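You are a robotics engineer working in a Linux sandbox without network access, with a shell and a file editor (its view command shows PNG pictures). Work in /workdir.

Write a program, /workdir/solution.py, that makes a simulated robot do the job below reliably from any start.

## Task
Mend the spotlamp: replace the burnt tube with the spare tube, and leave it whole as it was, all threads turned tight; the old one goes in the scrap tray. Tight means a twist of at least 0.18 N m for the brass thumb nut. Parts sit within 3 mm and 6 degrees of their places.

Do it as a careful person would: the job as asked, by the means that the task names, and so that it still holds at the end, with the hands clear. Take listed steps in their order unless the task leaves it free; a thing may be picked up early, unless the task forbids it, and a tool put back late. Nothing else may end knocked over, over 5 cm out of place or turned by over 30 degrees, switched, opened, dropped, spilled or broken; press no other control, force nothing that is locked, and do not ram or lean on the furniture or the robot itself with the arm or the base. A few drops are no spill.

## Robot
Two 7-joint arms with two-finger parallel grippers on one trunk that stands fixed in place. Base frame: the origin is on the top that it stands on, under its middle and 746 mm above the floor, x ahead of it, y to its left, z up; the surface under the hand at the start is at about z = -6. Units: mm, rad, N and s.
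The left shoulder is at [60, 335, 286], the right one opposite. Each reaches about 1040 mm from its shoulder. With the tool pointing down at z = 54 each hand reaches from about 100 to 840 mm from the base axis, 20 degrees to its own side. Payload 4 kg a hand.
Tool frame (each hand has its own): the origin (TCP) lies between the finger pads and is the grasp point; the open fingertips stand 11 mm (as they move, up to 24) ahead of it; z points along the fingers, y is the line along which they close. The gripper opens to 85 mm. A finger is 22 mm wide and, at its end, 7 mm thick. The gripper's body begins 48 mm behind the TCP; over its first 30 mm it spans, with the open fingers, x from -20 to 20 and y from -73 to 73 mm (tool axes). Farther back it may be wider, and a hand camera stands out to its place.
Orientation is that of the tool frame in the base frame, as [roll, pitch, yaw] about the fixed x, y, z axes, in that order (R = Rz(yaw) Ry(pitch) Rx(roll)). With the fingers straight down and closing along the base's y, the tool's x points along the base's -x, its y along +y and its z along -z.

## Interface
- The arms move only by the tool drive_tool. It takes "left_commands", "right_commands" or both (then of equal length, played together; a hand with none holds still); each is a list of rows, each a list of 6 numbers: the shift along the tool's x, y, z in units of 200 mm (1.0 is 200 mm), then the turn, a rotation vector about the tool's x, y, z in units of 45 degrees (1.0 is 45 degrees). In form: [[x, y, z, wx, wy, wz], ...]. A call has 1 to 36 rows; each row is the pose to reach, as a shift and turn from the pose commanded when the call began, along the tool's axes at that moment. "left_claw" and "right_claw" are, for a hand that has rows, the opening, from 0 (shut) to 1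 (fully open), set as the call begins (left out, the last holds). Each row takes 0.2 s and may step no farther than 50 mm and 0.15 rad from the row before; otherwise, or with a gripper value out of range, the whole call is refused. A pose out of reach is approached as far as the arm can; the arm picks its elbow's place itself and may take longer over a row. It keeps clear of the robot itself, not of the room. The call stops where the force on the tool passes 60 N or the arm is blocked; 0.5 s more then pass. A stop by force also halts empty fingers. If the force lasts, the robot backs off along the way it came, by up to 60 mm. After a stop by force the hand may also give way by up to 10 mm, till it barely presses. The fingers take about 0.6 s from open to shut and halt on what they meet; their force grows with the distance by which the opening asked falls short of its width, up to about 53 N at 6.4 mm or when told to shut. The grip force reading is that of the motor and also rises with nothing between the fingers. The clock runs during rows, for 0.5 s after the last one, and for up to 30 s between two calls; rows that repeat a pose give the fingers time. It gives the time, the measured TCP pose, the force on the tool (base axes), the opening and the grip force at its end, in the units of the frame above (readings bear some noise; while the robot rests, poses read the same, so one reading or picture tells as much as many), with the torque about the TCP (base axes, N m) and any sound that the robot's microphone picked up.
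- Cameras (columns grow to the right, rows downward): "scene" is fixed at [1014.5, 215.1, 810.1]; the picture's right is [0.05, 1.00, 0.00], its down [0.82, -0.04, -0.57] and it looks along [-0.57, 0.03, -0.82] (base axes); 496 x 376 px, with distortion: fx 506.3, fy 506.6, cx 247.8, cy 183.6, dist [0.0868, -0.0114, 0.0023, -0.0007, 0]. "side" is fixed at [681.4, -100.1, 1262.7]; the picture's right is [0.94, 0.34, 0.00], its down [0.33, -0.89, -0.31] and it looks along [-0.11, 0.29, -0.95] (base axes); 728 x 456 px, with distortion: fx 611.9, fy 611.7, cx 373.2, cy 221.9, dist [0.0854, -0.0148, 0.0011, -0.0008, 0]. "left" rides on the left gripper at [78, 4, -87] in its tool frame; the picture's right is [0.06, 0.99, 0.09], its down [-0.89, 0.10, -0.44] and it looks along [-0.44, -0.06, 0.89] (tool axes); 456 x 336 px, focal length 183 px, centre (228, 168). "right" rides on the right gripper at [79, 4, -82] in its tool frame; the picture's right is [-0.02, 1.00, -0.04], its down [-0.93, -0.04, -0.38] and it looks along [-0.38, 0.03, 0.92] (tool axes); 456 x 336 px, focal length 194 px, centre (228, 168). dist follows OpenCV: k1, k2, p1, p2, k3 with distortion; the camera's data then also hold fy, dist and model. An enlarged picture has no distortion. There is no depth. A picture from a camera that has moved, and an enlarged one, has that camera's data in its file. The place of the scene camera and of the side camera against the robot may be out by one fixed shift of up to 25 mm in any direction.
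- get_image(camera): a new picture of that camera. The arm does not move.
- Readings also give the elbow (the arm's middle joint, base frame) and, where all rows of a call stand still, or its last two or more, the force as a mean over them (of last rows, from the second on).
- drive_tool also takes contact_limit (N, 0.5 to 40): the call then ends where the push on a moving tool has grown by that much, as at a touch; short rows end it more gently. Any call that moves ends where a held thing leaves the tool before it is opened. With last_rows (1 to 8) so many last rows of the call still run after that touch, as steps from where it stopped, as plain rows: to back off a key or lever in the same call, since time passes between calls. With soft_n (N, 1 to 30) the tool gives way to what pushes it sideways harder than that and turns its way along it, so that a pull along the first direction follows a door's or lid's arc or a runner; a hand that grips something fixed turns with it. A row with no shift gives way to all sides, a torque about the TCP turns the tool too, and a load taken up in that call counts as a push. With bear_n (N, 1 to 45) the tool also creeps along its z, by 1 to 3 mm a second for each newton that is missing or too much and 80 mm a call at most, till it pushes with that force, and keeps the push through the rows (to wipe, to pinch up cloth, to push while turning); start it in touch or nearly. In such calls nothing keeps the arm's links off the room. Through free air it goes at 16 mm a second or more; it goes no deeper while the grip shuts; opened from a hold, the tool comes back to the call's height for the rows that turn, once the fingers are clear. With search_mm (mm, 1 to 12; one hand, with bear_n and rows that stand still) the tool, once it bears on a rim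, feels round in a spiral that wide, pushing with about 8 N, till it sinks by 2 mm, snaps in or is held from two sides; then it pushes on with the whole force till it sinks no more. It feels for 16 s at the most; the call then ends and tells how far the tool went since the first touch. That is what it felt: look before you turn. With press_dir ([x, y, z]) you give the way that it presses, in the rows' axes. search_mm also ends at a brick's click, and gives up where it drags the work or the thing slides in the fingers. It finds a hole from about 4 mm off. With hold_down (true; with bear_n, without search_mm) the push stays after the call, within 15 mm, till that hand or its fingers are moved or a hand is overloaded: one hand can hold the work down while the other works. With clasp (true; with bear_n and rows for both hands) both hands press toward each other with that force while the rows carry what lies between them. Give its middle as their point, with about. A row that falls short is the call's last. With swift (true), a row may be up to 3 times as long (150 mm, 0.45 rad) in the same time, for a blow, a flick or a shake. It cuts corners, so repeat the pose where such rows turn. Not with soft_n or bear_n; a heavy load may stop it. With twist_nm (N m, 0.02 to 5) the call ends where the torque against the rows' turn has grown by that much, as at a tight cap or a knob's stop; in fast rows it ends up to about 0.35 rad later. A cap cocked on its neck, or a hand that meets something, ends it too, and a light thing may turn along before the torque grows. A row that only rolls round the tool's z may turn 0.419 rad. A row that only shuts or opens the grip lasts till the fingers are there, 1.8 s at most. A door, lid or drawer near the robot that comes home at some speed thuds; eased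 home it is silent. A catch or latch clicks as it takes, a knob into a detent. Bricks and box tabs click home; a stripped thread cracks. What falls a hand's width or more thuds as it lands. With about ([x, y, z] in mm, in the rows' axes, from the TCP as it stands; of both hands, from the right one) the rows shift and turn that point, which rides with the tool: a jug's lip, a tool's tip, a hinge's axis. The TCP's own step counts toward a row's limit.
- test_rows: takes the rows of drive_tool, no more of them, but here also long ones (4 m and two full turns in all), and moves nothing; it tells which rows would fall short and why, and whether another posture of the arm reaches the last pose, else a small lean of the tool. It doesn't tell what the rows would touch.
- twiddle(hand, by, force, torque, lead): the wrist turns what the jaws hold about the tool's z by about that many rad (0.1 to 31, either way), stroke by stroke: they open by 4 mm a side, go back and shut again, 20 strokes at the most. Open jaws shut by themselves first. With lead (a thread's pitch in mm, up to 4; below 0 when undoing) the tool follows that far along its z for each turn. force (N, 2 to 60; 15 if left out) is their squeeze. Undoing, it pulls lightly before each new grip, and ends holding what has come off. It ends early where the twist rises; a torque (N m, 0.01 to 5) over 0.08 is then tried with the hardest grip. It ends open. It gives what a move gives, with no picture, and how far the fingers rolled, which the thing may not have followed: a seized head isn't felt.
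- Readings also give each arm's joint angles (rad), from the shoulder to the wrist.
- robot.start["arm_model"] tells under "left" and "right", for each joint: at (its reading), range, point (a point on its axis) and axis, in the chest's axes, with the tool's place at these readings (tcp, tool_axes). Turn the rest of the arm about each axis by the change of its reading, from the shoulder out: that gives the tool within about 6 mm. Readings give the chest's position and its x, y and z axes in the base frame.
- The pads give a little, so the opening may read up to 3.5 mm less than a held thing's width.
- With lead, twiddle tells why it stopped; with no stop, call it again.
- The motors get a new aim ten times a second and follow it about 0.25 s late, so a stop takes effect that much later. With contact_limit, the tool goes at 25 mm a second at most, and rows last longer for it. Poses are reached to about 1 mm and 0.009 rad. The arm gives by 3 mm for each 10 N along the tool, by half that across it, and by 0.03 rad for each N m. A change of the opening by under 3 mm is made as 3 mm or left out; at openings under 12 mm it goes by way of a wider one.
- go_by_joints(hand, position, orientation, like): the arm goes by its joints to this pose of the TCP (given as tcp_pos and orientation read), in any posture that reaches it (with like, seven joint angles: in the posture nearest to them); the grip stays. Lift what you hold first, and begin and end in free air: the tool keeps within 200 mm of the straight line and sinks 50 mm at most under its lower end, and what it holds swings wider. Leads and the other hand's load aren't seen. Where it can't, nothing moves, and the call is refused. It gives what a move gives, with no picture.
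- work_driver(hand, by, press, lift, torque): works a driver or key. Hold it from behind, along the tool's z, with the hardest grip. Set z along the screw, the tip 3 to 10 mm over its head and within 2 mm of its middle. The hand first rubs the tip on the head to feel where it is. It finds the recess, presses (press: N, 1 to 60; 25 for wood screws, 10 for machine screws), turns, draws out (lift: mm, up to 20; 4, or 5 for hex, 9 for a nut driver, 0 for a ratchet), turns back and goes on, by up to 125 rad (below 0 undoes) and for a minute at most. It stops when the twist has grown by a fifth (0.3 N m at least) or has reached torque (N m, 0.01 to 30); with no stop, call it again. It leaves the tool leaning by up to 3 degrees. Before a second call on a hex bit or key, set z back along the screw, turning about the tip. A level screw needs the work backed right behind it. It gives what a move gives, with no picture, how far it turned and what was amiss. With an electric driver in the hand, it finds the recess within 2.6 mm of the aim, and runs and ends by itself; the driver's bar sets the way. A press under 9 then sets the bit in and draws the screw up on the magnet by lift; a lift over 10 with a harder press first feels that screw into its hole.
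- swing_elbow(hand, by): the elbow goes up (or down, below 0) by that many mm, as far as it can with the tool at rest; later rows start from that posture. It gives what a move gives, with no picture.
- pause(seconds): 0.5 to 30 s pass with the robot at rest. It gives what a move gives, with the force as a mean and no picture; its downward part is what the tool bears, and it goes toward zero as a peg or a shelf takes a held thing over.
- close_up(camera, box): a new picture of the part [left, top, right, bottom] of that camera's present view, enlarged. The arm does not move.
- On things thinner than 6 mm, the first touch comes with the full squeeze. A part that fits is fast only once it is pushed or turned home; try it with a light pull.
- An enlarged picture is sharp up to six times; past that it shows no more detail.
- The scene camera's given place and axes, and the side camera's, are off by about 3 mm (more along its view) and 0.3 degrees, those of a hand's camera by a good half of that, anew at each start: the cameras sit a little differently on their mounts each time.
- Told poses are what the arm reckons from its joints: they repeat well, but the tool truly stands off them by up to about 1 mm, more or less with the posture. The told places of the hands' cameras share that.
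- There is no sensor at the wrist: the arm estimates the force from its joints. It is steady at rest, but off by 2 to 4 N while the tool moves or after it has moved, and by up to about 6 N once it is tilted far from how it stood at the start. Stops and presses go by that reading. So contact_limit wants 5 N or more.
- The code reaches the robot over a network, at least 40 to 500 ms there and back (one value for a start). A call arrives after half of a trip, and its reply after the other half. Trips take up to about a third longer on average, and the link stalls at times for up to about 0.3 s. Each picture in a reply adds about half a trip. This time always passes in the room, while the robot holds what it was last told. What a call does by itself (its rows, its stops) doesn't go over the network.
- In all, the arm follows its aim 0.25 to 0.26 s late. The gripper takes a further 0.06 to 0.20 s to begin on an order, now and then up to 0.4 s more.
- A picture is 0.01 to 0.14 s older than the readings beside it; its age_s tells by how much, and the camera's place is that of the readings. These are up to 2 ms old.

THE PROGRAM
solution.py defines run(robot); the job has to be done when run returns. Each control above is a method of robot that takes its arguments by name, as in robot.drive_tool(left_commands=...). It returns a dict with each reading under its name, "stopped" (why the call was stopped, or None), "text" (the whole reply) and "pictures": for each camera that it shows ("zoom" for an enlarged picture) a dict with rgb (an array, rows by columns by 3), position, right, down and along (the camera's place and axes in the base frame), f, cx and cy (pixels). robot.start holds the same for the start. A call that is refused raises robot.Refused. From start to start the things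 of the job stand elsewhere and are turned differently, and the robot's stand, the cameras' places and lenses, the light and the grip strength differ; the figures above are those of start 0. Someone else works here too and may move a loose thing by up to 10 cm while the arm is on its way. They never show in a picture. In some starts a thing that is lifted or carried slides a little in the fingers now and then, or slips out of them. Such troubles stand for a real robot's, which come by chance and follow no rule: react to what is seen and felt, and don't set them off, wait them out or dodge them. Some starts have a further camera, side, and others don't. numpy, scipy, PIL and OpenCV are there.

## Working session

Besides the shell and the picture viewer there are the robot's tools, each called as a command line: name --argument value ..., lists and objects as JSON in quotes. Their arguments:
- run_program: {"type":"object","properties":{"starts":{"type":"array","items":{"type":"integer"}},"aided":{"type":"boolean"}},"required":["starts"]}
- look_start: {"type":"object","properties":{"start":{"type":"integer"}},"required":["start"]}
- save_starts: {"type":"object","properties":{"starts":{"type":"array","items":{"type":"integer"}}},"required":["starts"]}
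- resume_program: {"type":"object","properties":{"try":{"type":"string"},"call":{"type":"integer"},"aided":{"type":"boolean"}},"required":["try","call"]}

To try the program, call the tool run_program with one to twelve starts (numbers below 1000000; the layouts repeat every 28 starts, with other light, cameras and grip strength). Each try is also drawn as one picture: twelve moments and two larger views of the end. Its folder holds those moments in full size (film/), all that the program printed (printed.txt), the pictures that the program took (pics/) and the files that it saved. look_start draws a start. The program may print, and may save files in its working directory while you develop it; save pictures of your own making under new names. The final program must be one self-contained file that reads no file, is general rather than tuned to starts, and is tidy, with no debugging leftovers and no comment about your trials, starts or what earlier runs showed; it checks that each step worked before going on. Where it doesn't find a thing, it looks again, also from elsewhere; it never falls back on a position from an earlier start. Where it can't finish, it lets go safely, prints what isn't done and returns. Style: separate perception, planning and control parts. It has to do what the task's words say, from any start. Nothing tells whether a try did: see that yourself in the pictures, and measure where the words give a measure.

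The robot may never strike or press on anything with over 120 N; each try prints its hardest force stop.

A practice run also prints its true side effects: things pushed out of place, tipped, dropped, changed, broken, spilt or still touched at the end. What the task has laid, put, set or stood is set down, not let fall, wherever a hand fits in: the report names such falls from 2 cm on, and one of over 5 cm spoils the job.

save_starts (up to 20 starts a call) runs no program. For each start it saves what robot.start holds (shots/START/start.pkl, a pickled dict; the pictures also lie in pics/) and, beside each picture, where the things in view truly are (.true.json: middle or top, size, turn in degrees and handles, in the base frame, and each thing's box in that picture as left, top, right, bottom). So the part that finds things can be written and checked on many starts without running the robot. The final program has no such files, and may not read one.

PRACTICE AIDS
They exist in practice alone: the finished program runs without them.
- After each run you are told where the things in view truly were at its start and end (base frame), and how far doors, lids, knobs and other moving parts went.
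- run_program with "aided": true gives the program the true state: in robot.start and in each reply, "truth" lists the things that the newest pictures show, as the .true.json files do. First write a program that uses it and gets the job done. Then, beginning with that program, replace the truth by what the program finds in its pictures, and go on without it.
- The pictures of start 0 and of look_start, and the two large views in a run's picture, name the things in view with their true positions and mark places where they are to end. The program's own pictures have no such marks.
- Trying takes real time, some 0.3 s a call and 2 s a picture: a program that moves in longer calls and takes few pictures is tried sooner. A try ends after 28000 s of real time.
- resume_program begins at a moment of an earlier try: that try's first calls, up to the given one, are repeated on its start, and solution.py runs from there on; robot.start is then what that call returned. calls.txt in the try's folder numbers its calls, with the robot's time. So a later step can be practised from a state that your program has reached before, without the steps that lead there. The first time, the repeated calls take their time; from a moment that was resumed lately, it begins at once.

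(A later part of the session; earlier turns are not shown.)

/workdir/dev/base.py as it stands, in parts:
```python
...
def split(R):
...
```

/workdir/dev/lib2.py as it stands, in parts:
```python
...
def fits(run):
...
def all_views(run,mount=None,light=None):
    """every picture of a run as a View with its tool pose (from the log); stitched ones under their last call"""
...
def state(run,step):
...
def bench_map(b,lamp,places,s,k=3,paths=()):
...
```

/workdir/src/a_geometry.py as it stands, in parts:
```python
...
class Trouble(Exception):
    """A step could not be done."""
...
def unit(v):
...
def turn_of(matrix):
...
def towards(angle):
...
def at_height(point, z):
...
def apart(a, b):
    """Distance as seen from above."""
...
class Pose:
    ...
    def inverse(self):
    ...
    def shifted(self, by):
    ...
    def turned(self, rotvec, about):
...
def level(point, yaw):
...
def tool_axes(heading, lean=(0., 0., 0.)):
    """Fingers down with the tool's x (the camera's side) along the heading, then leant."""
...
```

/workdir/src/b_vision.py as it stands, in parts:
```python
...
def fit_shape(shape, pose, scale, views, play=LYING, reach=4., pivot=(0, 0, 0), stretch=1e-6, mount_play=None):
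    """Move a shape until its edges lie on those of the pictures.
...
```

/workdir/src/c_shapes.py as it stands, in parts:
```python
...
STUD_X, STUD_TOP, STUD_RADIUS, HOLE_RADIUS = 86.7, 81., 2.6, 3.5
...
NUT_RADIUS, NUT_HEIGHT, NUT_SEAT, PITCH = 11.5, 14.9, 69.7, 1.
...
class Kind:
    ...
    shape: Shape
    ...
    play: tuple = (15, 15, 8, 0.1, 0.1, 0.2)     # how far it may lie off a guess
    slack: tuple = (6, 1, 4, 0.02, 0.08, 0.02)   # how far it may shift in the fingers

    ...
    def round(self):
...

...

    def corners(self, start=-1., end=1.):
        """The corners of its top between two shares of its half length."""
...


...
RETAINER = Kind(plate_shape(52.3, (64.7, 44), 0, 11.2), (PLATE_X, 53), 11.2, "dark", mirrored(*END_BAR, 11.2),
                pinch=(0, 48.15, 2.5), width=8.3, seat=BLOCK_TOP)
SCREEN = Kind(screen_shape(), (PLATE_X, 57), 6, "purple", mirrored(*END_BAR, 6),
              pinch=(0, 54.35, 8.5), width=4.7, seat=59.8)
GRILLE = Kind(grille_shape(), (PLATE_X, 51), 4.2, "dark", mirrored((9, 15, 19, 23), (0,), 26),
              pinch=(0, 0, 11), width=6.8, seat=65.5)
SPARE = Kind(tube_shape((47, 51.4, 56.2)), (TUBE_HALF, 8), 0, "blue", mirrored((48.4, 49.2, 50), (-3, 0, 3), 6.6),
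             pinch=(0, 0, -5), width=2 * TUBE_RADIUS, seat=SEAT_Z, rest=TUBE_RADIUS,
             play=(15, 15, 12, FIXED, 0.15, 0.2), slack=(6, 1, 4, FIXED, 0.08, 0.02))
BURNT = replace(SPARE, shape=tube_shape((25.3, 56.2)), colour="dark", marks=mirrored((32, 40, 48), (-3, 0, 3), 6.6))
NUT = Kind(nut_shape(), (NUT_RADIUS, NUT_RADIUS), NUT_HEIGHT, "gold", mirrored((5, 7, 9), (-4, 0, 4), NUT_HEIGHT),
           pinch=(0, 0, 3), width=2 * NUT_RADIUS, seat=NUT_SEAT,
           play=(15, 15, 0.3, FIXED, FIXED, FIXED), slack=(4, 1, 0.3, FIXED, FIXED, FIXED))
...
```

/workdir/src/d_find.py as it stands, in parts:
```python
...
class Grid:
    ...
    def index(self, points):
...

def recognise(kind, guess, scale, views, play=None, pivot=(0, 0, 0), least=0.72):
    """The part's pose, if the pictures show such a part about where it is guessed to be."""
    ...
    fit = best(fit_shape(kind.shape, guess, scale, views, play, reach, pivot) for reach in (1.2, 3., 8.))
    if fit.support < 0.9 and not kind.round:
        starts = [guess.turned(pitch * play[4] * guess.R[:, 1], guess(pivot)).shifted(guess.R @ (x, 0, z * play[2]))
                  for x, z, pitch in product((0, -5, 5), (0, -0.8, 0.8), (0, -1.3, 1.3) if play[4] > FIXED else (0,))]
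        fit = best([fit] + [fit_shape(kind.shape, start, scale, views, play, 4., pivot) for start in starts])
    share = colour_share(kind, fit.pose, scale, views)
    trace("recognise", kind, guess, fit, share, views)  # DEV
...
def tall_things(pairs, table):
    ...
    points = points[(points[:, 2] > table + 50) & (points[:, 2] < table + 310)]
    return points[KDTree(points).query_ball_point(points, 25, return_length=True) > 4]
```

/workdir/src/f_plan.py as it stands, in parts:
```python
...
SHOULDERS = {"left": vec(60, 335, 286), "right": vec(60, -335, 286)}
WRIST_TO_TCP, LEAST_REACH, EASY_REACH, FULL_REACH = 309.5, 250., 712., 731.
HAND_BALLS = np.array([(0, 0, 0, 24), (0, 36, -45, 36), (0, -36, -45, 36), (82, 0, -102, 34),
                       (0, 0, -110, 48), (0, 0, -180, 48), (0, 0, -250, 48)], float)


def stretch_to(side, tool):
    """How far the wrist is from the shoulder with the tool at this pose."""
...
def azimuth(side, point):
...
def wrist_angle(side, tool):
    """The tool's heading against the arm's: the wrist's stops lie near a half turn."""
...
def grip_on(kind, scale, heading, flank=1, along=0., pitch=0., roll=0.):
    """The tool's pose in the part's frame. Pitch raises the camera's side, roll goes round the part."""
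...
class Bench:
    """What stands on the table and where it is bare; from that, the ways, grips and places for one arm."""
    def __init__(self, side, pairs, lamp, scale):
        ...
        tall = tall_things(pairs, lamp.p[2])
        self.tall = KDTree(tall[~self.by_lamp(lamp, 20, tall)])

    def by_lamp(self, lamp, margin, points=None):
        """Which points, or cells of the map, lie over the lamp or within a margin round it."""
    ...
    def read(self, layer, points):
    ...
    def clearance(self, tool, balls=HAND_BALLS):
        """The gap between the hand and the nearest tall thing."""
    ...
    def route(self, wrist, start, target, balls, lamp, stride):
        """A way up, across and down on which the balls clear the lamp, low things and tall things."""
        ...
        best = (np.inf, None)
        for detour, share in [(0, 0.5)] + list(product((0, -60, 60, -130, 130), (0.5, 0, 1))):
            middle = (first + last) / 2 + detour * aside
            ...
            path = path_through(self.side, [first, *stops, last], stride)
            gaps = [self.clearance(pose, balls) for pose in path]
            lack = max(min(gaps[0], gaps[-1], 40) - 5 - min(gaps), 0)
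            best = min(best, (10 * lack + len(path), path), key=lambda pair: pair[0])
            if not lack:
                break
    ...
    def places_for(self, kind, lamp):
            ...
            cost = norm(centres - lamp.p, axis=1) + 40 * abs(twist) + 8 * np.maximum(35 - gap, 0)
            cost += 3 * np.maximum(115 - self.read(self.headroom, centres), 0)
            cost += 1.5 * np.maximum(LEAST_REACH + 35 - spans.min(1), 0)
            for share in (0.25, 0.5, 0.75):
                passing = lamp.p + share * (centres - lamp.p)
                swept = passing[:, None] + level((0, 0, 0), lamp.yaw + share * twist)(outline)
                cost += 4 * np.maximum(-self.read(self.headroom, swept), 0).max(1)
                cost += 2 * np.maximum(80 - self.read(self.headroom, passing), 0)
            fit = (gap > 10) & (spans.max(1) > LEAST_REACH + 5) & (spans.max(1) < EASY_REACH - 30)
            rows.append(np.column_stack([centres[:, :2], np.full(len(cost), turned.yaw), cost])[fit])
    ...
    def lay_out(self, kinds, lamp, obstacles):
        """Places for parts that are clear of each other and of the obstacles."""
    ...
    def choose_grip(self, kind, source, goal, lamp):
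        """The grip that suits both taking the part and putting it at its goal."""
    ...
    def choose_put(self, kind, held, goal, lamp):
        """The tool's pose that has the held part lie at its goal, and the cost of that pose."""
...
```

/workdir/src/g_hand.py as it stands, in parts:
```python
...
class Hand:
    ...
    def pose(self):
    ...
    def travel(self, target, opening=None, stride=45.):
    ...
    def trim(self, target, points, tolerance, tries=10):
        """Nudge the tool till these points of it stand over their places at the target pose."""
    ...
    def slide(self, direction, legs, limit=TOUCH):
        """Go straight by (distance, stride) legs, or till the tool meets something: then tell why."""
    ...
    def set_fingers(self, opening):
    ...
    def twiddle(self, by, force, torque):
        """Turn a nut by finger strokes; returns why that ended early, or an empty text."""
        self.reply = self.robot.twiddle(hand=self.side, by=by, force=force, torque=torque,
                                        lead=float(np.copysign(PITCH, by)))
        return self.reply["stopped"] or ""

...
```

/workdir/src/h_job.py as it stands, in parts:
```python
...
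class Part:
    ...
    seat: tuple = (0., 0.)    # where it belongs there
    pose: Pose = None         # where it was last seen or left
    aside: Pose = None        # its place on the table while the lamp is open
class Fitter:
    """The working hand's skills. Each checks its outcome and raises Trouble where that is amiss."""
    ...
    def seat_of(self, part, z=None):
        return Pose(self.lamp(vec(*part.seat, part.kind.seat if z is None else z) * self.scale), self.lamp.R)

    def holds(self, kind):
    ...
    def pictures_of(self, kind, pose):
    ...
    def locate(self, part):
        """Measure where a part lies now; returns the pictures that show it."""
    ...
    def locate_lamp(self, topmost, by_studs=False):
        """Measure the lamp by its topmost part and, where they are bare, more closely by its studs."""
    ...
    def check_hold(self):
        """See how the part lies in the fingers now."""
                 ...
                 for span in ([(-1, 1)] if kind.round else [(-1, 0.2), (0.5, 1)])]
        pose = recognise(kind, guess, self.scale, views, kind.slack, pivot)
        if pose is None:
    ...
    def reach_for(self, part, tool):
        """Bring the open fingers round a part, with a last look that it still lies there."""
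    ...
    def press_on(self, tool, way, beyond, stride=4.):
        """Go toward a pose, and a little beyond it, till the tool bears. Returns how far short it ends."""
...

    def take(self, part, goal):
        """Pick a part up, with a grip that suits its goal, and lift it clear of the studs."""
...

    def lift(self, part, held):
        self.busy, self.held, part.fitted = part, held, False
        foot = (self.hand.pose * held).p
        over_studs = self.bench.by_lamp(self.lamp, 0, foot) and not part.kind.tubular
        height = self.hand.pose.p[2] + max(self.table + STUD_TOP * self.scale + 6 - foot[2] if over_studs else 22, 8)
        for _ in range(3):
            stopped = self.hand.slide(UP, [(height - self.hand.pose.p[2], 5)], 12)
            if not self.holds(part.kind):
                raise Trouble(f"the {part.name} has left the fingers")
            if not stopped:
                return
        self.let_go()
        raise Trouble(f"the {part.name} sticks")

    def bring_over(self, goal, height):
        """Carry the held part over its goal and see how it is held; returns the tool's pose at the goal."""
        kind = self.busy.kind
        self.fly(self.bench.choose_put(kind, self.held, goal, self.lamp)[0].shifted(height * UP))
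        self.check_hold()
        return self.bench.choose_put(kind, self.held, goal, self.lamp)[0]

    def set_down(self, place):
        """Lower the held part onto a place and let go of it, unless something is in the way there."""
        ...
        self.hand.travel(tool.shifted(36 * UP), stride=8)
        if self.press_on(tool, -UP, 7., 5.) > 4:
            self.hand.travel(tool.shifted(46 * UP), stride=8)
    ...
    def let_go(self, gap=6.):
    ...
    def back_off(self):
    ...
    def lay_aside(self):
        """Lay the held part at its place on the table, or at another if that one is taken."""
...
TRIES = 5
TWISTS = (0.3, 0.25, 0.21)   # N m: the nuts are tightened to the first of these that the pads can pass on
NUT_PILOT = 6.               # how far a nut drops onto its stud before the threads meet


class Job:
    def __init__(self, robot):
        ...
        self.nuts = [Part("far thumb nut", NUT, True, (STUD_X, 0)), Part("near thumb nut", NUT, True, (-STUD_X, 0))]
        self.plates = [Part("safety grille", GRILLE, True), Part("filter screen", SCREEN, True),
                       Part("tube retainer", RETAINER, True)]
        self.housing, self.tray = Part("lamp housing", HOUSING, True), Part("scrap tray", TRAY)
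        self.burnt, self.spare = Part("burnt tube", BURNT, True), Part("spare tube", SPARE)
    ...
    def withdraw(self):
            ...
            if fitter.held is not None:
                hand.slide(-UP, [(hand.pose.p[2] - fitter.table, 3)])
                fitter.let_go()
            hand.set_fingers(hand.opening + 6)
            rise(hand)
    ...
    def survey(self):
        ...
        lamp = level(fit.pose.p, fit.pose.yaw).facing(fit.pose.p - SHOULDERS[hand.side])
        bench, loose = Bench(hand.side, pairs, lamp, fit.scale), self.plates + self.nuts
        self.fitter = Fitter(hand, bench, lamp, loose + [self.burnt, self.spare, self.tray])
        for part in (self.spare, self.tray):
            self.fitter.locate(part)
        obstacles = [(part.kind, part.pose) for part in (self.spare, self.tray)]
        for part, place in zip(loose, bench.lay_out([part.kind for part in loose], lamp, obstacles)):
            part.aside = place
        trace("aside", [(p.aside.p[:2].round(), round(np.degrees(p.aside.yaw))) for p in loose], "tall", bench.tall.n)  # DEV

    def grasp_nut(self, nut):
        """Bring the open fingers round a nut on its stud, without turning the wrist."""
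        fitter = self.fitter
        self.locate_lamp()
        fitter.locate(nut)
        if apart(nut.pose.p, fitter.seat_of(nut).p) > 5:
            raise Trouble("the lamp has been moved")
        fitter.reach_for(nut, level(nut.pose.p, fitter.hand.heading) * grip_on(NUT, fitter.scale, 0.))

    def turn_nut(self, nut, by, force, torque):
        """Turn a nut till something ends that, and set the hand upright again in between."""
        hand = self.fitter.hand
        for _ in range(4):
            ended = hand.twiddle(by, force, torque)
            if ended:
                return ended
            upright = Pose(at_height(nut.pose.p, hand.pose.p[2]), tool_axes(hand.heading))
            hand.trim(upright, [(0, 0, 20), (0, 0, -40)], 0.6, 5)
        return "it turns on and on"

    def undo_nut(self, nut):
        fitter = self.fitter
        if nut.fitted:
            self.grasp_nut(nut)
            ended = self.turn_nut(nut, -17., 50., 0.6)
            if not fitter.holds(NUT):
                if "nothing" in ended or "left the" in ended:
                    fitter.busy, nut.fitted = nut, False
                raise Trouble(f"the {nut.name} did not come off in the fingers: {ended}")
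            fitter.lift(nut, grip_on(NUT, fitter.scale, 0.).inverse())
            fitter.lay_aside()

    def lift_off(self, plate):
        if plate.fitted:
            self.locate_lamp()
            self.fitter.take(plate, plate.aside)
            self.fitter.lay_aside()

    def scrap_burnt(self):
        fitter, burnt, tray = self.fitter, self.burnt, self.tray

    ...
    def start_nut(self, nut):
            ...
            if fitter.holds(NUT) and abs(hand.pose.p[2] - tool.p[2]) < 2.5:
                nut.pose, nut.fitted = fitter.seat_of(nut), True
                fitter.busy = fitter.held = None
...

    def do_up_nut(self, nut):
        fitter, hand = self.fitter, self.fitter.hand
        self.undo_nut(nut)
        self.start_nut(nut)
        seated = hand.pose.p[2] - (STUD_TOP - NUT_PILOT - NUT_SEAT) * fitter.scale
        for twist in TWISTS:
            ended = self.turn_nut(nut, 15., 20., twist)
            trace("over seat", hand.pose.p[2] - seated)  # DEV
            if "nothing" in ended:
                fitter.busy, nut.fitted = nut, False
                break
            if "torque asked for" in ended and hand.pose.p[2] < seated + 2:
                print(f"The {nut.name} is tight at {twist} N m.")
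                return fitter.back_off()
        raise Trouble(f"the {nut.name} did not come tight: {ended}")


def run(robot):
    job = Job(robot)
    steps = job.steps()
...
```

```bash
cd /workdir && python3 - <<'E'
import re
def sub(f,a,b):
    s=open(f).read();assert s.count(a)==1,(f,a,s.count(a));open(f,'w').write(s.replace(a,b))
F='src/d_find.py'
sub(F,'''    if fit.support < 0.9 and not kind.round:
        starts = [guess.turned(pitch * play[4] * guess.R[:, 1], guess(pivot)).shifted(guess.R @ (x, 0, z * play[2]))
                  for x, z, pitch in product((0, -5, 5), (0, -0.8, 0.8), (0, -1.3, 1.3) if play[4] > FIXED else (0,))]
        fit = best([fit] + [fit_shape(kind.shape, start, scale, views, play, 4., pivot) for start in starts])
''','''    spreads = np.geomspace(0.7, 2.5, tries)[:, None] * np.minimum(play, (4, 2, 5, 1, 1, 0.02))
    for step in spreads * np.random.default_rng(0).uniform(-1, 1, spreads.shape):
        if fit.support > least + 0.18:
            break
        start = guess.turned(guess.R @ step[3:], guess(pivot)).shifted(guess.R @ step[:3])
        fit = best([fit, fit_shape(kind.shape, start, scale, views, play, 6., pivot)])
''')
sub(F,"pivot=(0, 0, 0), least=0.72):","pivot=(0, 0, 0), least=0.72, tries=40):")
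sub(F,'''return_length=True) > 4]

''','''return_length=True) > 4]


def whole_boards(points, cells):
    """Points that fill leaning boards, of which `points` show a part, and the room behind them, over the cells."""
    chance, filled = np.random.default_rng(0), [points]
    while len(points) > 25:
        a, b, c = points[chance.integers(len(points), size=(3, 400))]
        normals = unit(np.cross(b - a, c - a))
        leaning = np.abs(np.abs(normals[:, 2:]) - 0.5) < 0.3
        on_face = max(leaning & (np.abs(((points - a[:, None]) * normals[:, None]).sum(2)) < 12), key=np.sum)
        face, points = points[on_face], points[~on_face]
        if len(face) < 25:
            break
        centre = face.mean(0)
        normal = np.linalg.svd(face - centre, full_matrices=False)[2][2]
        along = unit(np.cross(UP, normal))
        heights = (centre - cells) @ normal / normal[2]
        first, last = np.percentile(face @ along, (1, 99))
        more = np.clip(BOARD_WIDTH - (last - first), 25, len(face))
        under = (heights < 2 * BOARD_HEIGHT) & (first - more < cells @ along) & (cells @ along < last + more)
        filled += [cells[under & (heights > z)] + z * UP for z in np.arange(15, BOARD_HEIGHT, 15)]
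        points = points[np.abs((points - centre) @ normal) > 40]
    return np.concatenate(filled)

''')
F='src/c_shapes.py'
sub(F,"slack: tuple = (6, 1, 4, 0.02, 0.08, 0.02)   #","slack: tuple = (6, 1, 4, 0.1, 0.15, 0.02)    #")
sub(F,"slack=(6, 1, 4, FIXED, 0.08, 0.02)","slack=(6, 1, 4, FIXED, 0.15, 0.02)")
sub(F,"pinch=(0, 48.15, 2.5)","pinch=(0, 48.15, 1.5)")
sub(F,"pinch=(0, 0, -5)","pinch=(0, 0, -6)")
F='src/f_plan.py'
sub(F,'''        self.tall = KDTree(tall[~self.by_lamp(lamp, 20, tall)])
''','''        unknown = self.grid.points(lamp.p[2])[::3, ::3][~self.low[::3, ::3]]
        self.tall = KDTree(np.vstack([POSTS, whole_boards(tall[~self.by_lamp(lamp, 20, tall)], unknown)]))
        self.leeway = self.tall.query(self.grid.points(lamp.p[2] + 80), distance_upper_bound=200)[0]
''')
sub(F,'''(0, 0, -250, 48)], float)
''','''(0, 0, -250, 48)], float)
POSTS = [at_height(foot + 50 * towards(angle), z) for foot in (np.zeros(3), *SHOULDERS.values())
         for angle in np.linspace(-2, 2, 9) for z in range(0, 300, 25)]   # the trunk and the arms' feet
''')
sub(F,"product((0, -60, 60, -130, 130), (0.5, 0, 1))","product((0, -60, 60, -120, 120, -190, 190), (0.5, 0, 1))")
sub(F,'''            gaps = [self.clearance(pose, balls) for pose in path]
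            lack = max(min(gaps[0], gaps[-1], 40) - 5 - min(gaps), 0)
            best = min(best, (10 * lack + len(path), path), key=lambda pair: pair[0])
''','''            lack = sum(max(35 - self.clearance(pose, balls), 0) ** 3 for pose in path)
            best = min(best, (lack / 400 + len(path), path), key=lambda pair: pair[0])
''')
sub(F,'''            cost += 3 * np.maximum(115 - self.read(self.headroom, centres), 0)
            cost += 1.5 * np.maximum(LEAST_REACH + 35 - spans.min(1), 0)
            for share in (0.25, 0.5, 0.75):
                passing = lamp.p + share * (centres - lamp.p)
                swept = passing[:, None] + level((0, 0, 0), lamp.yaw + share * twist)(outline)
                cost += 4 * np.maximum(-self.read(self.headroom, swept), 0).max(1)
                cost += 2 * np.maximum(80 - self.read(self.headroom, passing), 0)
''','''            cost += np.maximum(115 - self.read(self.headroom, centres), 0)
            cost += 1.5 * np.maximum(LEAST_REACH + 35 - spans.min(1), 0)
            for share in (0.25, 0.5, 0.75, 1.):
                passing = lamp.p + share * (centres - lamp.p)
                swept = passing[:, None] + level((0, 0, 0), lamp.yaw + share * twist)(outline)
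                cost += 8 * share * np.maximum(70 - self.read(self.leeway, swept), 0).max(1)
                cost += 4 * share * np.maximum(160 - self.read(self.leeway, passing), 0)
''')
F='src/h_job.py'
sub(F,'''    pose: Pose = None         # where it was last''','''    raised: float = 0.        # how far a nut stands over that on its thread
    pose: Pose = None         # where it was last''')
sub(F,'''        return Pose(self.lamp(vec(*part.seat, part.kind.seat if z is None else z) * self.scale), self.lamp.R)
''','''        z = part.kind.seat + part.raised if z is None else z
        return Pose(self.lamp(vec(*part.seat, z) * self.scale), self.lamp.R)
''')
sub(F,"pose = recognise(kind, guess, self.scale, views, kind.slack, pivot)","pose = recognise(kind, guess, self.scale, views, kind.slack, pivot, tries=250)")
s=open(F).read()
a=s.index("    def lift(self, part, held):");b=s.index("    def bring_over")
s=s[:a]+'''    def lift(self, part, held):
        """Raise a part till it is free; if it hangs askew and binds, set it level again."""
        self.busy, self.held, part.fitted = part, held, False
        hand, start = self.hand, self.hand.pose * held
        on_studs = self.bench.by_lamp(self.lamp, 0, start.p) and not part.kind.tubular
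        free = max(self.table + STUD_TOP * self.scale + 6, start.p[2] + 8) if on_studs else start.p[2] + 22
        for _ in range(4):
            stopped = hand.slide(UP, [(free - (hand.pose * self.held).p[2], 5)], 10)
            if self.holds(part.kind) and not stopped:
                return
            self.check_hold()
            hanging = hand.pose * self.held
            if on_studs and hanging.tilt > 0.05:
                hand.travel(level(at_height(start.p, hanging.p[2]), start.yaw) * self.held.inverse(), stride=2)
        self.put_down_here()
        raise Trouble(f"the {part.name} sticks")

    def put_down_here(self):
        self.hand.slide(-UP, [(self.hand.pose.p[2] - self.table, 3)], 10)
        self.let_go()

'''+s[b:]
open(F,'w').write(s)
sub(F,'''                hand.slide(-UP, [(hand.pose.p[2] - fitter.table, 3)])
                fitter.let_go()
''','''                fitter.put_down_here()
''')
sub(F,"if self.press_on(tool, -UP, 7., 5.) > 4:","if self.press_on(tool, -UP, 7., 5.) > 7:")
sub(F,'''        for part, place in zip(loose, bench.lay_out([part.kind for part in loose], lamp, obstacles)):
            part.aside = place
''','''        grille, screen, retainer = self.plates
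        on_table = [grille, screen] + self.nuts
        for part, place in zip(on_table, bench.lay_out([part.kind for part in on_table], lamp, obstacles)):
            part.aside = place
''')
sub(F,"for p in loose], \"tall\"","for p in on_table], \"tall\"")
sub(F,'''        bench, loose = Bench(hand.side, pairs, lamp, fit.scale), self.plates + self.nuts
        self.fitter = Fitter(hand, bench, lamp, loose + [self.burnt, self.spare, self.tray])
''','''        bench = Bench(hand.side, pairs, lamp, fit.scale)
        self.fitter = Fitter(hand, bench, lamp, [*self.plates, *self.nuts, self.burnt, self.spare, self.tray])
''')
sub(F,'''        grille, screen, retainer = self.plates
        on_table = [grille, screen] + self.nuts
''','''        on_table = [self.grille, self.screen, *self.nuts]
''')
sub(F,'''        self.plates = [Part("safety grille", GRILLE, True), Part("filter screen", SCREEN, True),
                       Part("tube retainer", RETAINER, True)]
''','''        self.grille, self.screen = Part("safety grille", GRILLE, True), Part("filter screen", SCREEN, True)
        self.retainer = Part("tube retainer", RETAINER, True)
        self.plates = [self.grille, self.screen, self.retainer]
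''')
s=open(F).read()
a=s.index("    def grasp_nut(self, nut):");b=s.index("    def scrap_burnt")
s=s[:a]+'''    def grasp_nut(self, nut):
        """Bring the open fingers round a nut on its stud; if the arm barely reaches it, draw the lamp nearer."""
        fitter, hand = self.fitter, self.fitter.hand
        for _ in range(5):
            self.locate_lamp()
            fitter.locate(nut)
            if apart(nut.pose.p, fitter.seat_of(nut).p) > 5:
                raise Trouble("the lamp has been moved")
            tool = level(nut.pose.p, hand.heading) * grip_on(NUT, fitter.scale, 0.)
            fitter.reach_for(nut, tool)
            excess = stretch_to(hand.side, tool.shifted(12 * UP)) - EASY_REACH
            if excess < 10:
                return
            fitter.drag(nut, -min(excess, 30) * towards(azimuth(hand.side, tool.p)))
        raise Trouble(f"the {nut.name} is out of reach")

    def turn_nut(self, nut, by, force, torque):
        """Turn a nut till something ends that, and set the hand upright again in between."""
        hand = self.fitter.hand
        for _ in range(6):
            ended, rolled = hand.twiddle(by, force, torque)
            nut.raised = np.clip(nut.raised - rolled * PITCH / (2 * np.pi), 0, THREAD)
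            if ended:
                return ended
            upright = Pose(at_height(nut.pose.p, hand.pose.p[2]), tool_axes(hand.heading))
            hand.trim(upright, [(0, 0, 20), (0, 0, -40)], 0.6, 5)
        return "it turns on and on"

    def undo_nut(self, nut):
        fitter = self.fitter
        if nut.fitted:
            self.grasp_nut(nut)
            if nut.raised > 2:   # a loose nut that binds at the thread's end comes free with a turn back
                fitter.hand.twiddle(1.2, 20., 0.15)
            ended = self.turn_nut(nut, -17., 50., 0.6)
            if not fitter.holds(NUT):
                if "nothing" in ended or "left the" in ended:
                    fitter.busy, nut.fitted = nut, False
                raise Trouble(f"the {nut.name} did not come off in the fingers: {ended}")
            fitter.lift(nut, grip_on(NUT, fitter.scale, 0.).inverse())
            fitter.lay_aside()

    def lift_off(self, plate):
        fitter = self.fitter
        if plate.fitted:
            if plate is self.retainer:   # it goes on top of the grille, which saves room
                fitter.locate(self.grille)
                under = self.grille.pose
                plate.aside = level(at_height(under.p, fitter.table + GRILLE.top * fitter.scale), under.yaw)
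            self.locate_lamp()
            fitter.take(plate, plate.aside or fitter.seat_of(plate))
            fitter.lay_aside()

'''+s[b:]
open(F,'w').write(s)
sub(F,'''    def take(self, part, goal):''','''    def drag(self, part, by):
        """Slide the lamp over the table by the part that lies between the open fingers."""
        hand, opening = self.hand, self.hand.opening
        hand.set_fingers(0)
        hand.slide(unit(by), [(norm(by), 2)], 25)
        hand.set_fingers(opening)
        self.back_off()

    def take(self, part, goal):''')
sub(F,'''NUT_PILOT = 6.               # how far a nut drops onto its stud before the threads meet
''','''NUT_PILOT = 6.               # how far a nut drops onto its stud before the threads meet
THREAD = STUD_TOP - NUT_PILOT - NUT_SEAT
''')
sub(F,"nut.pose, nut.fitted = fitter.seat_of(nut), True","nut.fitted, nut.raised = True, THREAD\n                nut.pose = fitter.seat_of(nut)")
sub(F,"seated = hand.pose.p[2] - (STUD_TOP - NUT_PILOT - NUT_SEAT) * fitter.scale","seated = hand.pose.p[2] - THREAD * fitter.scale")
F='src/g_hand.py'
sub(F,'''returns why that ended early, or an empty text."""''','''returns why that ended early, if it did, and how far they turned."""''')
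sub(F,'''return self.reply["stopped"] or ""''','''return self.reply["stopped"], self.reply["fingers rolled"]''')
E
sed -n 1,22p src/c_shapes.py; grep -n "def lift_off" -A3 src/h_job.py
```

```text
# ======================================================================================
# Perception: the lamp's parts. x runs from stud to stud; one scale factor sizes them all.
# ======================================================================================

STUD_X, STUD_TOP, STUD_RADIUS, HOLE_RADIUS = 86.7, 81., 2.6, 3.5
PLATE_X, BASE_X, BASE_Y, BLOCK_TOP = 96.3, 98., 56., 48.5
SEAT_Y, SEAT_Z = (-32.2, 0., 32.2), 39.5
TUBE_RADIUS, TUBE_HALF, BAND_X = 7.4, 72., 49.2
NUT_RADIUS, NUT_HEIGHT, NUT_SEAT, PITCH = 11.5, 14.9, 69.7, 1.
TRAY_X, TRAY_Y, TRAY_TOP, TRAY_FLOOR = 88.8, 42., 27., 3.5


def plate_shape(half_width, window, foot, top):
    shape = Shape()
    shape.walls((-PLATE_X, -half_width, foot), (PLATE_X, half_width, top), crease=True)
    shape.walls((-window[0], -window[1], foot), (*window, top), inward=True, crease=True, foot=top - foot > 8)
    for s in (-1, 1):
        shape.ring((s * STUD_X, 0, top), HOLE_RADIUS)
        shape.solid((s * window[0], -half_width, foot), (s * PLATE_X, half_width, top))
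        shape.solid((-PLATE_X, s * window[1], foot), (PLATE_X, s * half_width, top))
    return shape

473:    def lift_off(self, plate):
474-        fitter = self.fitter
475-        if plate.fitted:
476-            if plate is self.retainer:   # it goes on top of the grille, which saves room
```

```bash
cd /workdir && cat > solution.py <<'E'
def run(robot):
    for t in (0.3,1.0):
        r=robot.twiddle(hand='left',by=6,force=20,torque=t,lead=1.0)
        T=[(t['centre'],t['yaw']) for t in robot.get_image(camera='left').get('truth',[]) if 'nut' in t['name'] or 'housing' in t['name']]
        print({k:v for k,v in r.items() if not k.startswith(('right','chest','text','pict','truth','left_j','left_e'))},T)
E
```

```text
(no output)
```

resume_program --try "runs/015_start0" --call 315 --aided true

```text
start 0: the program ran to its end; ended at 966 s after 4 calls; force stops 0; side effects: the hand isn't clear of uv nut1; picture: runs/019_start0/film.png
truly, at the start (base frame, mm): lamp housing middle [456.0, 319.0, 35.0], turned 13.0 degrees; tube middle [463.0, 288.0, 34.0], turned 13.0 degrees; spare tube middle [665.0, 380.0, 2.0], turned -56.0 degrees; tube middle [449.0, 350.0, 34.0], turned 13.0 degrees; tube retainer middle [456.0, 319.0, 48.0], turned 13.0 degrees; filter screen middle [456.0, 319.0, 65.0], turned 13.0 degrees; safety grille middle [456.0, 319.0, 74.0], turned 13.0 degrees; brass thumb nut middle [372.0, 300.0, 73.0], turned -147.0 degrees; brass thumb nut middle [541.0, 338.0, 73.0], turned -134.0 degrees; burnt tube middle [456.0, 319.0, 34.0], turned 13.0 degrees; scrap top [579.0, 201.0, -2.0], turned 145.0 degrees; spotlamp leaflet middle [348.0, 508.0, 118.0], turned 41.0 degrees; scrap tray middle [579.0, 201.0, 8.0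], turned 145.0 degrees
truly, at the end (base frame, mm): lamp housing middle [457.0, 319.0, 35.0], turned 13.0 degrees; tube middle [464.0, 288.0, 34.0], turned 13.0 degrees; spare tube middle [457.0, 319.0, 34.0], turned 13.0 degrees; tube middle [450.0, 350.0, 34.0], turned 13.0 degrees; tube retainer middle [456.0, 319.0, 48.0], turned 13.0 degrees; filter screen middle [457.0, 319.0, 65.0], turned 13.0 degrees; safety grille middle [456.0, 319.0, 74.0], turned 13.0 degrees; brass thumb nut middle [390.0, 34.0, 2.0], turned -174.0 degrees; brass thumb nut middle [541.0, 338.0, 72.0], turned -102.0 degrees; burnt tube middle [580.0, 202.0, 5.0], turned 54.0 degrees; scrap top [579.0, 201.0, -2.0], turned 145.0 degrees; scrap tray middle [579.0, 201.0, 8.0], turned 145.0 degrees; tube rest middle [761.0, 355.0, 4.0], turned 9.0 degrees; spotlamp leaflet middle [348.0, 508.0, 118.0], turned 41.0 degrees
{'stopped': 'the twist at the wrist rose to the torque asked for', 'time_s': 916.1, 'left_tcp_pos': [541.5, 337.7, 91.1], 'left_orientation': [3.14, -0.014, -0.975], 'left_wrist_force': [0.4, 0.8, -1.6], 'left_mean force': [0.58, 0.64, -1.5], 'left_wrist_torque': [0.01, 0.18, 0.05], 'left_grip_width': 36.0, 'left_grasp_force': 0.0, 'fingers rolled': 0.017, 'strokes': 2} [([457.0, 319.0, 35.0], 13.0), ([390.0, 34.0, 2.0], -174.0), ([541.0, 338.0, 72.0], -92.0)]
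{'stopped': 'the twist at the wrist rose to the torque asked for', 'time_s': 965.2, 'left_tcp_pos': [541.2, 338.0, 90.4], 'left_orientation': [3.141, -0.014, -0.701], 'left_wrist_force': [0.3, 1.0, -0.9], 'left_mean force': [0.25, 0.95, -0.81], 'left_wrist_torque': [-0.25, 0.03, -0.11], 'left_grip_width': 34.8, 'left_grasp_force': 0.1, 'fingers rolled': 5.76, 'strokes': 6} [([457.0, 319.0, 35.0], 13.0), ([390.0, 34.0, 2.0], -174.0), ([541.0, 338.0, 72.0], -102.0)]
```

```bash
cd /workdir && sed -i 's/^TRAY_X, TRAY_Y, TRAY_TOP, TRAY_FLOOR = 88.8, 42., 27., 3.5/&\nBOARD_WIDTH, BOARD_HEIGHT = 480., 305.   # the most that a standing leaflet measures/' src/c_shapes.py && cat > solution.py <<'E'
import math
def run(robot):
    def yaw(): return [t['yaw'] for t in robot.get_image(camera='left').get('truth',[]) if ('nut' in t['name'] and t['centre'][0]>500) or 'housing' in t['name']]
    def step(a,**k): return robot.drive_tool(left_commands=[[0,0,0,0,0,a/(math.pi/4)]]*3,**k)['left_wrist_torque'][2]
    print('free',[step(0.02) for _ in range(5)])
    print('shut',step(0,left_claw=0),yaw())
    for k in range(6): print([step(0.02) for _ in range(4)],yaw())
    step(0,left_claw=0.42)
    for t in (0.3,0.5,0.8,2.):
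        r=robot.twiddle(hand='left',by=3,force=20,torque=t,lead=1.0)
        print(t,{k:v for k,v in r.items() if not k.startswith(('right','chest','text','pict','truth','left','time'))},yaw())
E
```

```text
(no output)
```

resume_program --try "runs/015_start0" --call 315 --aided true

```text
start 0: the program ran to its end; ended at 1026 s after 46 calls; force stops 0; side effects: the hand isn't clear of uv nut1; picture: runs/020_start0/film.png
truly, at the start (base frame, mm): lamp housing middle [456.0, 319.0, 35.0], turned 13.0 degrees; tube middle [463.0, 288.0, 34.0], turned 13.0 degrees; spare tube middle [665.0, 380.0, 2.0], turned -56.0 degrees; tube middle [449.0, 350.0, 34.0], turned 13.0 degrees; tube retainer middle [456.0, 319.0, 48.0], turned 13.0 degrees; filter screen middle [456.0, 319.0, 65.0], turned 13.0 degrees; safety grille middle [456.0, 319.0, 74.0], turned 13.0 degrees; brass thumb nut middle [372.0, 300.0, 73.0], turned -147.0 degrees; brass thumb nut middle [541.0, 338.0, 73.0], turned -134.0 degrees; burnt tube middle [456.0, 319.0, 34.0], turned 13.0 degrees; scrap top [579.0, 201.0, -2.0], turned 145.0 degrees; spotlamp leaflet middle [348.0, 508.0, 118.0], turned 41.0 degrees; scrap tray middle [579.0, 201.0, 8.0], turned 145.0 degrees
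truly, at the end (base frame, mm): lamp housing middle [457.0, 319.0, 35.0], turned 13.0 degrees; tube middle [464.0, 288.0, 34.0], turned 13.0 degrees; spare tube middle [457.0, 319.0, 34.0], turned 13.0 degrees; tube middle [449.0, 350.0, 34.0], turned 13.0 degrees; tube retainer middle [456.0, 319.0, 48.0], turned 13.0 degrees; filter screen middle [457.0, 319.0, 65.0], turned 13.0 degrees; safety grille middle [456.0, 319.0, 74.0], turned 13.0 degrees; brass thumb nut middle [390.0, 34.0, 2.0], turned -174.0 degrees; brass thumb nut middle [541.0, 338.0, 72.0], turned -102.0 degrees; burnt tube middle [580.0, 202.0, 5.0], turned 54.0 degrees; scrap top [579.0, 201.0, -2.0], turned 145.0 degrees; scrap tray middle [579.0, 201.0, 8.0], turned 145.0 degrees; tube rest middle [761.0, 355.0, 4.0], turned 9.0 degrees; spotlamp leaflet middle [348.0, 508.0, 118.0], turned 41.0 degrees
free [-0.06, 0.02, -0.05, 0.02, 0.09]
shut 0.16 [13.0, -81.0]
[0.26, 0.26, 0.21, 0.25] [13.0, -82.0]
[0.23, 0.22, 0.37, 0.29] [13.0, -82.0]
[0.22, 0.12, 0.31, 0.17] [13.0, -82.0]
[0.22, 0.05, 0.15, 0.12] [13.0, -82.0]
[0.15, 0.2, 0.26, 0.17] [13.0, -83.0]
[0.08, 0.4, 0.27, 0.31] [13.0, -85.0]
0.3 {'stopped': 'the twist at the wrist rose to the torque asked for', 'fingers rolled': 0.017, 'strokes': 2} [13.0, -90.0]
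0.5 {'stopped': 'the twist at the wrist rose to the torque asked for', 'fingers rolled': 0.017, 'strokes': 2} [13.0, -97.0]
0.8 {'stopped': None, 'fingers rolled': 3.002, 'strokes': 3} [13.0, -100.0]
2.0 {'stopped': None, 'fingers rolled': 3.002, 'strokes': 5} [13.0, -102.0]
```

resume_program --try "runs/015_start1" --call 61 --aided true

```text
start 1: the program ran to its end; ended at 192 s after 46 calls; force stops 0; side effects: uv scrap was pushed out of place; the hand isn't clear of uv grille; picture: runs/021_start1/film.png
truly, at the start (base frame, mm): lamp housing middle [473.0, 382.0, 35.0], turned 44.0 degrees; tube middle [495.0, 359.0, 34.0], turned 44.0 degrees; spare tube middle [729.0, 273.0, 2.0], turned 29.0 degrees; tube middle [451.0, 404.0, 34.0], turned 44.0 degrees; tube retainer middle [473.0, 382.0, 48.0], turned 44.0 degrees; filter screen middle [473.0, 382.0, 65.0], turned 44.0 degrees; safety grille middle [473.0, 382.0, 73.0], turned 44.0 degrees; brass thumb nut middle [411.0, 321.0, 71.0], turned 44.0 degrees; brass thumb nut middle [536.0, 442.0, 71.0], turned 44.0 degrees; burnt tube middle [473.0, 382.0, 34.0], turned 44.0 degrees; scrap top [655.0, 559.0, -2.0], turned -87.0 degrees; spotlamp leaflet middle [362.0, 527.0, 122.0], turned 50.0 degrees; ointment mill leaflet middle [143.0, 632.0, 122.0], turned -129.0 degrees; scrap tray middle [655.0, 559.0, 8.0], turned -87.0 degrees
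truly, at the end (base frame, mm): lamp housing middle [549.0, 515.0, 35.0], turned -113.0 degrees; tube middle [520.0, 528.0, 34.0], turned -113.0 degrees; spare tube middle [729.0, 273.0, 2.0], turned 29.0 degrees; tube middle [579.0, 503.0, 34.0], turned -113.0 degrees; tube retainer middle [549.0, 515.0, 48.0], turned -113.0 degrees; filter screen middle [549.0, 515.0, 65.0], turned -113.0 degrees; safety grille middle [549.0, 515.0, 73.0], turned -113.0 degrees; brass thumb nut middle [583.0, 595.0, 71.0], turned -113.0 degrees; brass thumb nut middle [515.0, 435.0, 71.0], turned 98.0 degrees; burnt tube middle [549.0, 516.0, 34.0], turned -113.0 degrees; scrap top [724.0, 543.0, -2.0], turned -97.0 degrees; tube rest middle [746.0, 388.0, 4.0], turned 65.0 degrees; scrap tray middle [724.0, 543.0, 8.0], turned -97.0 degrees; spotlamp leaflet middle [298.0, 603.0, 122.0], turned 51.0 degrees
free [0.07, 0.03, 0.02, -0.01, -0.01]
shut 0.01 [44.0, 44.0]
[-0.03, 0.0, -0.05, 0.14] [44.0, 39.0]
[0.27, -0.03, 0.1, 0.14] [44.0, 34.0]
[-0.04, -0.04, -0.16, -0.21] [44.0, 30.0]
[0.07, -0.2, 0.03, 0.08] [44.0, 25.0]
[0.06, -0.12, 0.31, 0.35] [44.0, 21.0]
[0.11, 0.36, 0.34, 0.38] [44.0, 16.0]
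0.3 {'stopped': 'the twist at the wrist rose to the torque asked for', 'fingers rolled': 0.192, 'strokes': 2} [44.0, -6.0]
0.5 {'stopped': 'the twist at the wrist rose to the torque asked for', 'fingers rolled': 0.017, 'strokes': 2} [44.0, -12.0]
0.8 {'stopped': 'the twist at the wrist rose to the torque asked for', 'fingers rolled': 0.995, 'strokes': 4} [40.0, -108.0]
2.0 {'stopped': None, 'fingers rolled': 3.002, 'strokes': 2} [-113.0, -113.0, 98.0]
```

```bash
cd /workdir
python3 - <<'E'
def sub(f,a,b):
    s=open(f).read();assert s.count(a)==1,(f,a,s.count(a));open(f,'w').write(s.replace(a,b))
F='src/h_job.py'
sub(F,'''    def turn_nut(self, nut, by, force, torque):
        """Turn a nut till something ends that, and set the hand upright again in between."""
        hand = self.fitter.hand
        for _ in range(6):
''','''    def turn_nut(self, nut, by, force, torque, spells):
        """Turn a nut in spells till something ends that, and set the hand upright again in between."""
        fitter, hand = self.fitter, self.fitter.hand
        lowest = (fitter.seat_of(nut, NUT_SEAT) * grip_on(NUT, fitter.scale, 0.)).p[2]
        for _ in range(spells):
''')
sub(F,"upright = Pose(at_height(nut.pose.p, hand.pose.p[2]), tool_axes(hand.heading))",
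      "height = np.clip(hand.pose.p[2], lowest, lowest + THREAD + 1)\n            upright = Pose(at_height(nut.pose.p, height), tool_axes(hand.heading))")
sub(F,"self.turn_nut(nut, -17., 50., 0.6)","self.turn_nut(nut, -17., 50., 0.6, 6)")
s=open(F).read()
a=s.index("    def do_up_nut");b=s.index("def run(robot)")
s=s[:a]+'''    def do_up_nut(self, nut):
        """Screw a nut down from the thread's start; it is tight if it has sunk home and withstands a second try."""
        fitter, hand = self.fitter, self.fitter.hand
        self.undo_nut(nut)
        self.start_nut(nut)
        ended = self.turn_nut(nut, 15., 25., TWISTS[0], 3)
        for twist in TWISTS:
            if "nothing" in ended:
                fitter.busy, nut.fitted = nut, False
            if not nut.fitted or nut.raised > 1.8:
                break
            ended, rolled = hand.twiddle(4., 60., twist)
            if "torque asked for" in ended and rolled < 0.7:
                print(f"The {nut.name} is tight at {twist} N m.")
                return fitter.back_off()
        raise Trouble(f"the {nut.name} did not come tight")


'''+s[b:]
open(F,'w').write(s)
sub(F,"TWISTS = (0.3, 0.25, 0.21)   # N m: the nuts are tightened to the first of these that the pads can pass on\nNUT_PILOT = 6.               #",
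      "TWISTS = (0.3, 0.3, 0.25, 0.21, 0.21)   # N m: tried in turn on a nut, in case the pads slip\nNUT_PILOT = 6.                          #")
sub('src/g_hand.py','return self.reply["stopped"], self.reply["fingers rolled"]','return self.reply["stopped"] or "", self.reply.get("fingers rolled", 0.)')
E
cat > /tmp/t.py <<'E'
exec(open('/workdir/dev/lib2.py').read())
import time
trace=lambda *a:None
for run in ('015_start1','015_start20','015_start0'):
  F,P,get,_=fits(run)
  for i,f in enumerate(F):
    if f[1]!='recognise':continue
    kind,g,old,s,V=get(i);tool=V[0].tool
    if abs(V[0].opening-kind.width*s)>2.4 or kind is TRAY or kind is HOUSING: continue
    pivot=g.inverse()(tool((0,0,18)));t=time.time()
    p=recognise(kind,g,s,V,kind.slack,pivot,tries=250)
    print(run[4:],i,f[2],None if p is None else (p.p.round(1),(p.p-old.p).round(2),np.degrees(turn_of(old.R.T@p.R)).round(1)),'%.1fs'%(time.time()-t))
E
python3 /tmp/t.py | sed 's/array//g'
```

```text
start1 6 NUT (([374.3, 215.8,  39. ]), ([-0.,  0., -0.]), ([0., 0., 0.])) 0.0s
start1 10 NUT (([605.8, 314.2,  39.9]), ([0.01, 0.01, 0.01]), ([ 0., -0.,  0.])) 0.0s
start1 13 GRILLE (([244.9, 130.5,  40. ]), ([ 0.  , -0.01,  0.01]), ([ 0., -0.,  0.])) 0.1s
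start1 16 SCREEN (([525.7, 184.4,  39.2]), ([ 0.  , -0.  ,  0.01]), ([-0.,  0.,  0.])) 0.1s
start1 19 RETAINER (([362. ,  48.7,  23. ]), ([ -0.61,  -1.79, -15.62]), ([-7.5,  0.3,  0.3])) 2.9s
start1 20 RETAINER (([358.4,  47.2,  26.8]), ([ -1.37,  -2.41, -18.86]), ([-7.8,  1.1,  0.3])) 2.8s
start1 21 RETAINER (([358.7,  47.8,  26.9]), ([ -1.49,  -2.22, -17.84]), ([-7.4,  1.5,  0.3])) 2.8s
start1 22 RETAINER (([358.2,  47.7,  26.5]), ([ -1.55,  -2.57, -18.34]), ([-7.7,  1.6,  0.3])) 2.9s
start1 23 RETAINER (([358.7,  47.9,  27. ]), ([ -1.61,  -2.43, -17.52]), ([-7.5,  2.1,  0.4])) 3.1s
start1 24 RETAINER (([358.2,  47.2,  27.7]), ([ -1.44,  -2.2 , -17.52]), ([-7.1,  1.2,  0.3])) 2.9s
start20 7 NUT (([ 310.3, -220.6,   36.6]), ([-0.01, -0.01, -0.  ]), ([ 0., -0., -0.])) 0.0s
start20 11 NUT (([ 472.2, -355.6,   36.2]), ([ 0.01, -0.  ,  0.  ]), ([0., 0., 0.])) 0.0s
start20 14 GRILLE (([ 327.1, -330.2,   37.8]), ([0., 0., 0.]), ([-0.,  0.,  0.])) 0.1s
start20 17 SCREEN (([ 156.9, -156.7,   35.9]), ([-0.  , -0.01, -0.01]), ([-0., -0.,  0.])) 0.1s
start20 20 RETAINER (([181.8, -10.7,  34.7]), ([-0.  ,  0.01,  0.01]), ([ 0., -0., -0.])) 0.1s
start20 21 RETAINER (([185.5, -12.8,  36.4]), ([-0.  , -0.  ,  0.01]), ([0., 0., 0.])) 0.1s
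start20 22 RETAINER (([182.8, -12.6,  36.1]), ([0.01, 0.01, 0.05]), ([ 0.1,  0. , -0. ])) 0.1s
start20 23 RETAINER (([183. , -11.9,  35.9]), ([ 0.,  0., -0.]), ([-0., -0., -0.])) 0.1s
start20 24 RETAINER (([183. , -12.7,  36.9]), ([0.  , 0.  , 0.01]), ([ 0., -0., -0.])) 0.1s
start20 25 RETAINER (([183.4, -12.5,  36.5]), ([-0., -0.,  0.]), ([-0.,  0.,  0.])) 0.1s
start0 6 NUT (([282.8, 210.4,  40.7]), ([-0.01,  0.  , -0.  ]), ([ 0., -0.,  0.])) 0.0s
start0 10 NUT (([387.2,  35.4,  39.4]), ([-0.02, -0.  , -0.01]), ([-0.,  0.,  0.])) 0.0s
start0 13 GRILLE (([348.6, 123.2,  39.2]), ([ 0.01,  0.  , -0.02]), ([ 0.,  0., -0.])) 0.1s
start0 16 SCREEN (([243.2, -45.8,  39.3]), ([ 0.  , -0.01,  0.01]), ([ 0.,  0., -0.])) 0.1s
start0 19 RETAINER (([164.2, 131.3,  39.8]), ([ 0.  , -0.  ,  0.01]), ([-0.,  0.,  0.])) 6.4s
start0 23 BURNT (([578. , 198.5,  52.3]), ([0.06, 0.07, 0.14]), ([ 0. , -0.1,  0. ])) 0.6s
start0 29 SPARE (([455.9, 317.8,  92.5]), ([-0.  , -0.  , -0.01]), ([-0., -0.,  0.])) 0.0s
start0 36 RETAINER (([455. , 317.8, 101.5]), ([ 0.  ,  0.  , -0.01]), ([ 0., -0., -0.])) 0.1s
start0 42 SCREEN (([454.6, 318.6, 102.3]), ([ 0.  ,  0.  , -0.02]), ([-0., -0., -0.])) 0.1s
start0 49 GRILLE (([456.1, 318. , 101.5]), ([-0.02, -0.01,  0.03]), ([ 0., -0., -0.])) 0.1s
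start0 56 NUT (([539.1, 338. , 100.6]), ([ 0.01, -0.  ,  0.  ]), ([-0., -0., -0.])) 0.0s
start0 61 NUT (([370.4, 298.6, 101.2]), ([-0.01, -0.01, -0.  ]), ([-0.,  0.,  0.])) 0.0s
```

```bash
cd /workdir && python3 - <<'E'
def sub(f,a,b):
    s=open(f).read();assert s.count(a)==1,(f,a,s.count(a));open(f,'w').write(s.replace(a,b))
F='src/h_job.py'
sub(F,'''                print(f"The {nut.name} is tight at {twist} N m.")
                return fitter.back_off()
''','''                self.check_down(nut)
                return print(f"The {nut.name} is tight at {twist} N m.")
''')
sub(F,'''    def do_up_nut(self, nut):''','''    def check_down(self, nut):
        """See from aslant and from above that a nut that feels tight sits on the grille."""
        fitter = self.fitter
        fitter.back_off()
        nut.pose = fitter.seat_of(nut, NUT_SEAT)
        views = fitter.pictures_of(NUT, nut.pose) + fitter.locate(nut)
        pose = recognise(NUT, nut.pose, fitter.scale, views, (3, 3, 4) + (FIXED,) * 3, least=0.6) or nut.pose
        nut.raised = max(pose.p[2] - fitter.seat_of(nut, NUT_SEAT).p[2], 0)
        trace("raised", nut.raised)  # DEV
        if nut.raised > 3:
            raise Trouble(f"the {nut.name} sticks high on its stud")

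    def do_up_nut(self, nut):''')
E
cat > /tmp/m.py <<'E'
exec(open('/workdir/dev/lib2.py').read())
import time
trace=lambda *a:None
ims=[]
for run in sys.argv[1:]:
    s=int(run.split('start')[1]);J=state(run,1);f=J['fitter']
    V=all_views(run,f.hand.mount,f.hand.light);pl=[v for n,v in sorted(V.items()) if v.kind=='plain'][:10]
    t=time.time();b=Bench(f.hand.side,list(zip(pl[::2],pl[1::2])),f.lamp,f.scale);t1=time.time()
    obst=[(p.kind,p.pose) for p in (J['spare'],J['tray'])];K=[GRILLE,SCREEN,NUT,NUT]
    L=b.lay_out(K,f.lamp,obst);t2=time.time();paths=[];G=[]
    for kind,pl in list(zip(K,L))+[(RETAINER,L[0])]:
        src=Pose(f.lamp((STUD_X*kind.round,0,kind.seat*f.scale)),f.lamp.R);g=b.choose_grip(kind,src,pl,f.lamp);held=g.inverse()
        rim=np.vstack([kind.corners(-sh,sh) for sh in (1,0.33)])*(1,1,0)*f.scale
        balls=np.vstack([HAND_BALLS,np.c_[held(rim),np.zeros(len(rim))]])
        a=(src*g).shifted((87*f.scale-kind.seat*f.scale)*UP);path=b.route(wrist_angle(b.side,a),a,b.choose_put(kind,held,pl,f.lamp)[0].shifted(46*UP),balls,f.lamp,30)
        paths.append(path);G.append(round(min(b.clearance(p,balls) for p in path+[src*g])))
    print(run,b.tall.n,'%.1f %.1f %.1f'%(t1-t,t2-t1,time.time()-t2),G)
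    ims.append(bench_map(b,f.lamp,list(zip(K,L))+obst,s,paths=paths))
while len(ims)%3: ims.append(ims[0]*0)
cv2.imwrite('/workdir/view/a.png',cv2.resize(np.vstack([np.hstack(ims[i:i+3]) for i in range(0,len(ims),3)])[:,:,::-1],None,fx=.8,fy=.8,interpolation=cv2.INTER_AREA))
E
cp /tmp/m.py dev/maps.py; python3 dev/maps.py 015_start20 015_start1 015_start0
```

```text
015_start20 20678 0.8 0.4 0.1 [49, 41, 100, 100, 45]
015_start1 19818 0.7 0.8 0.1 [48, 41, 84, 84, 43]
015_start0 19313 0.7 0.6 0.0 [52, 45, 100, 100, 50]
```

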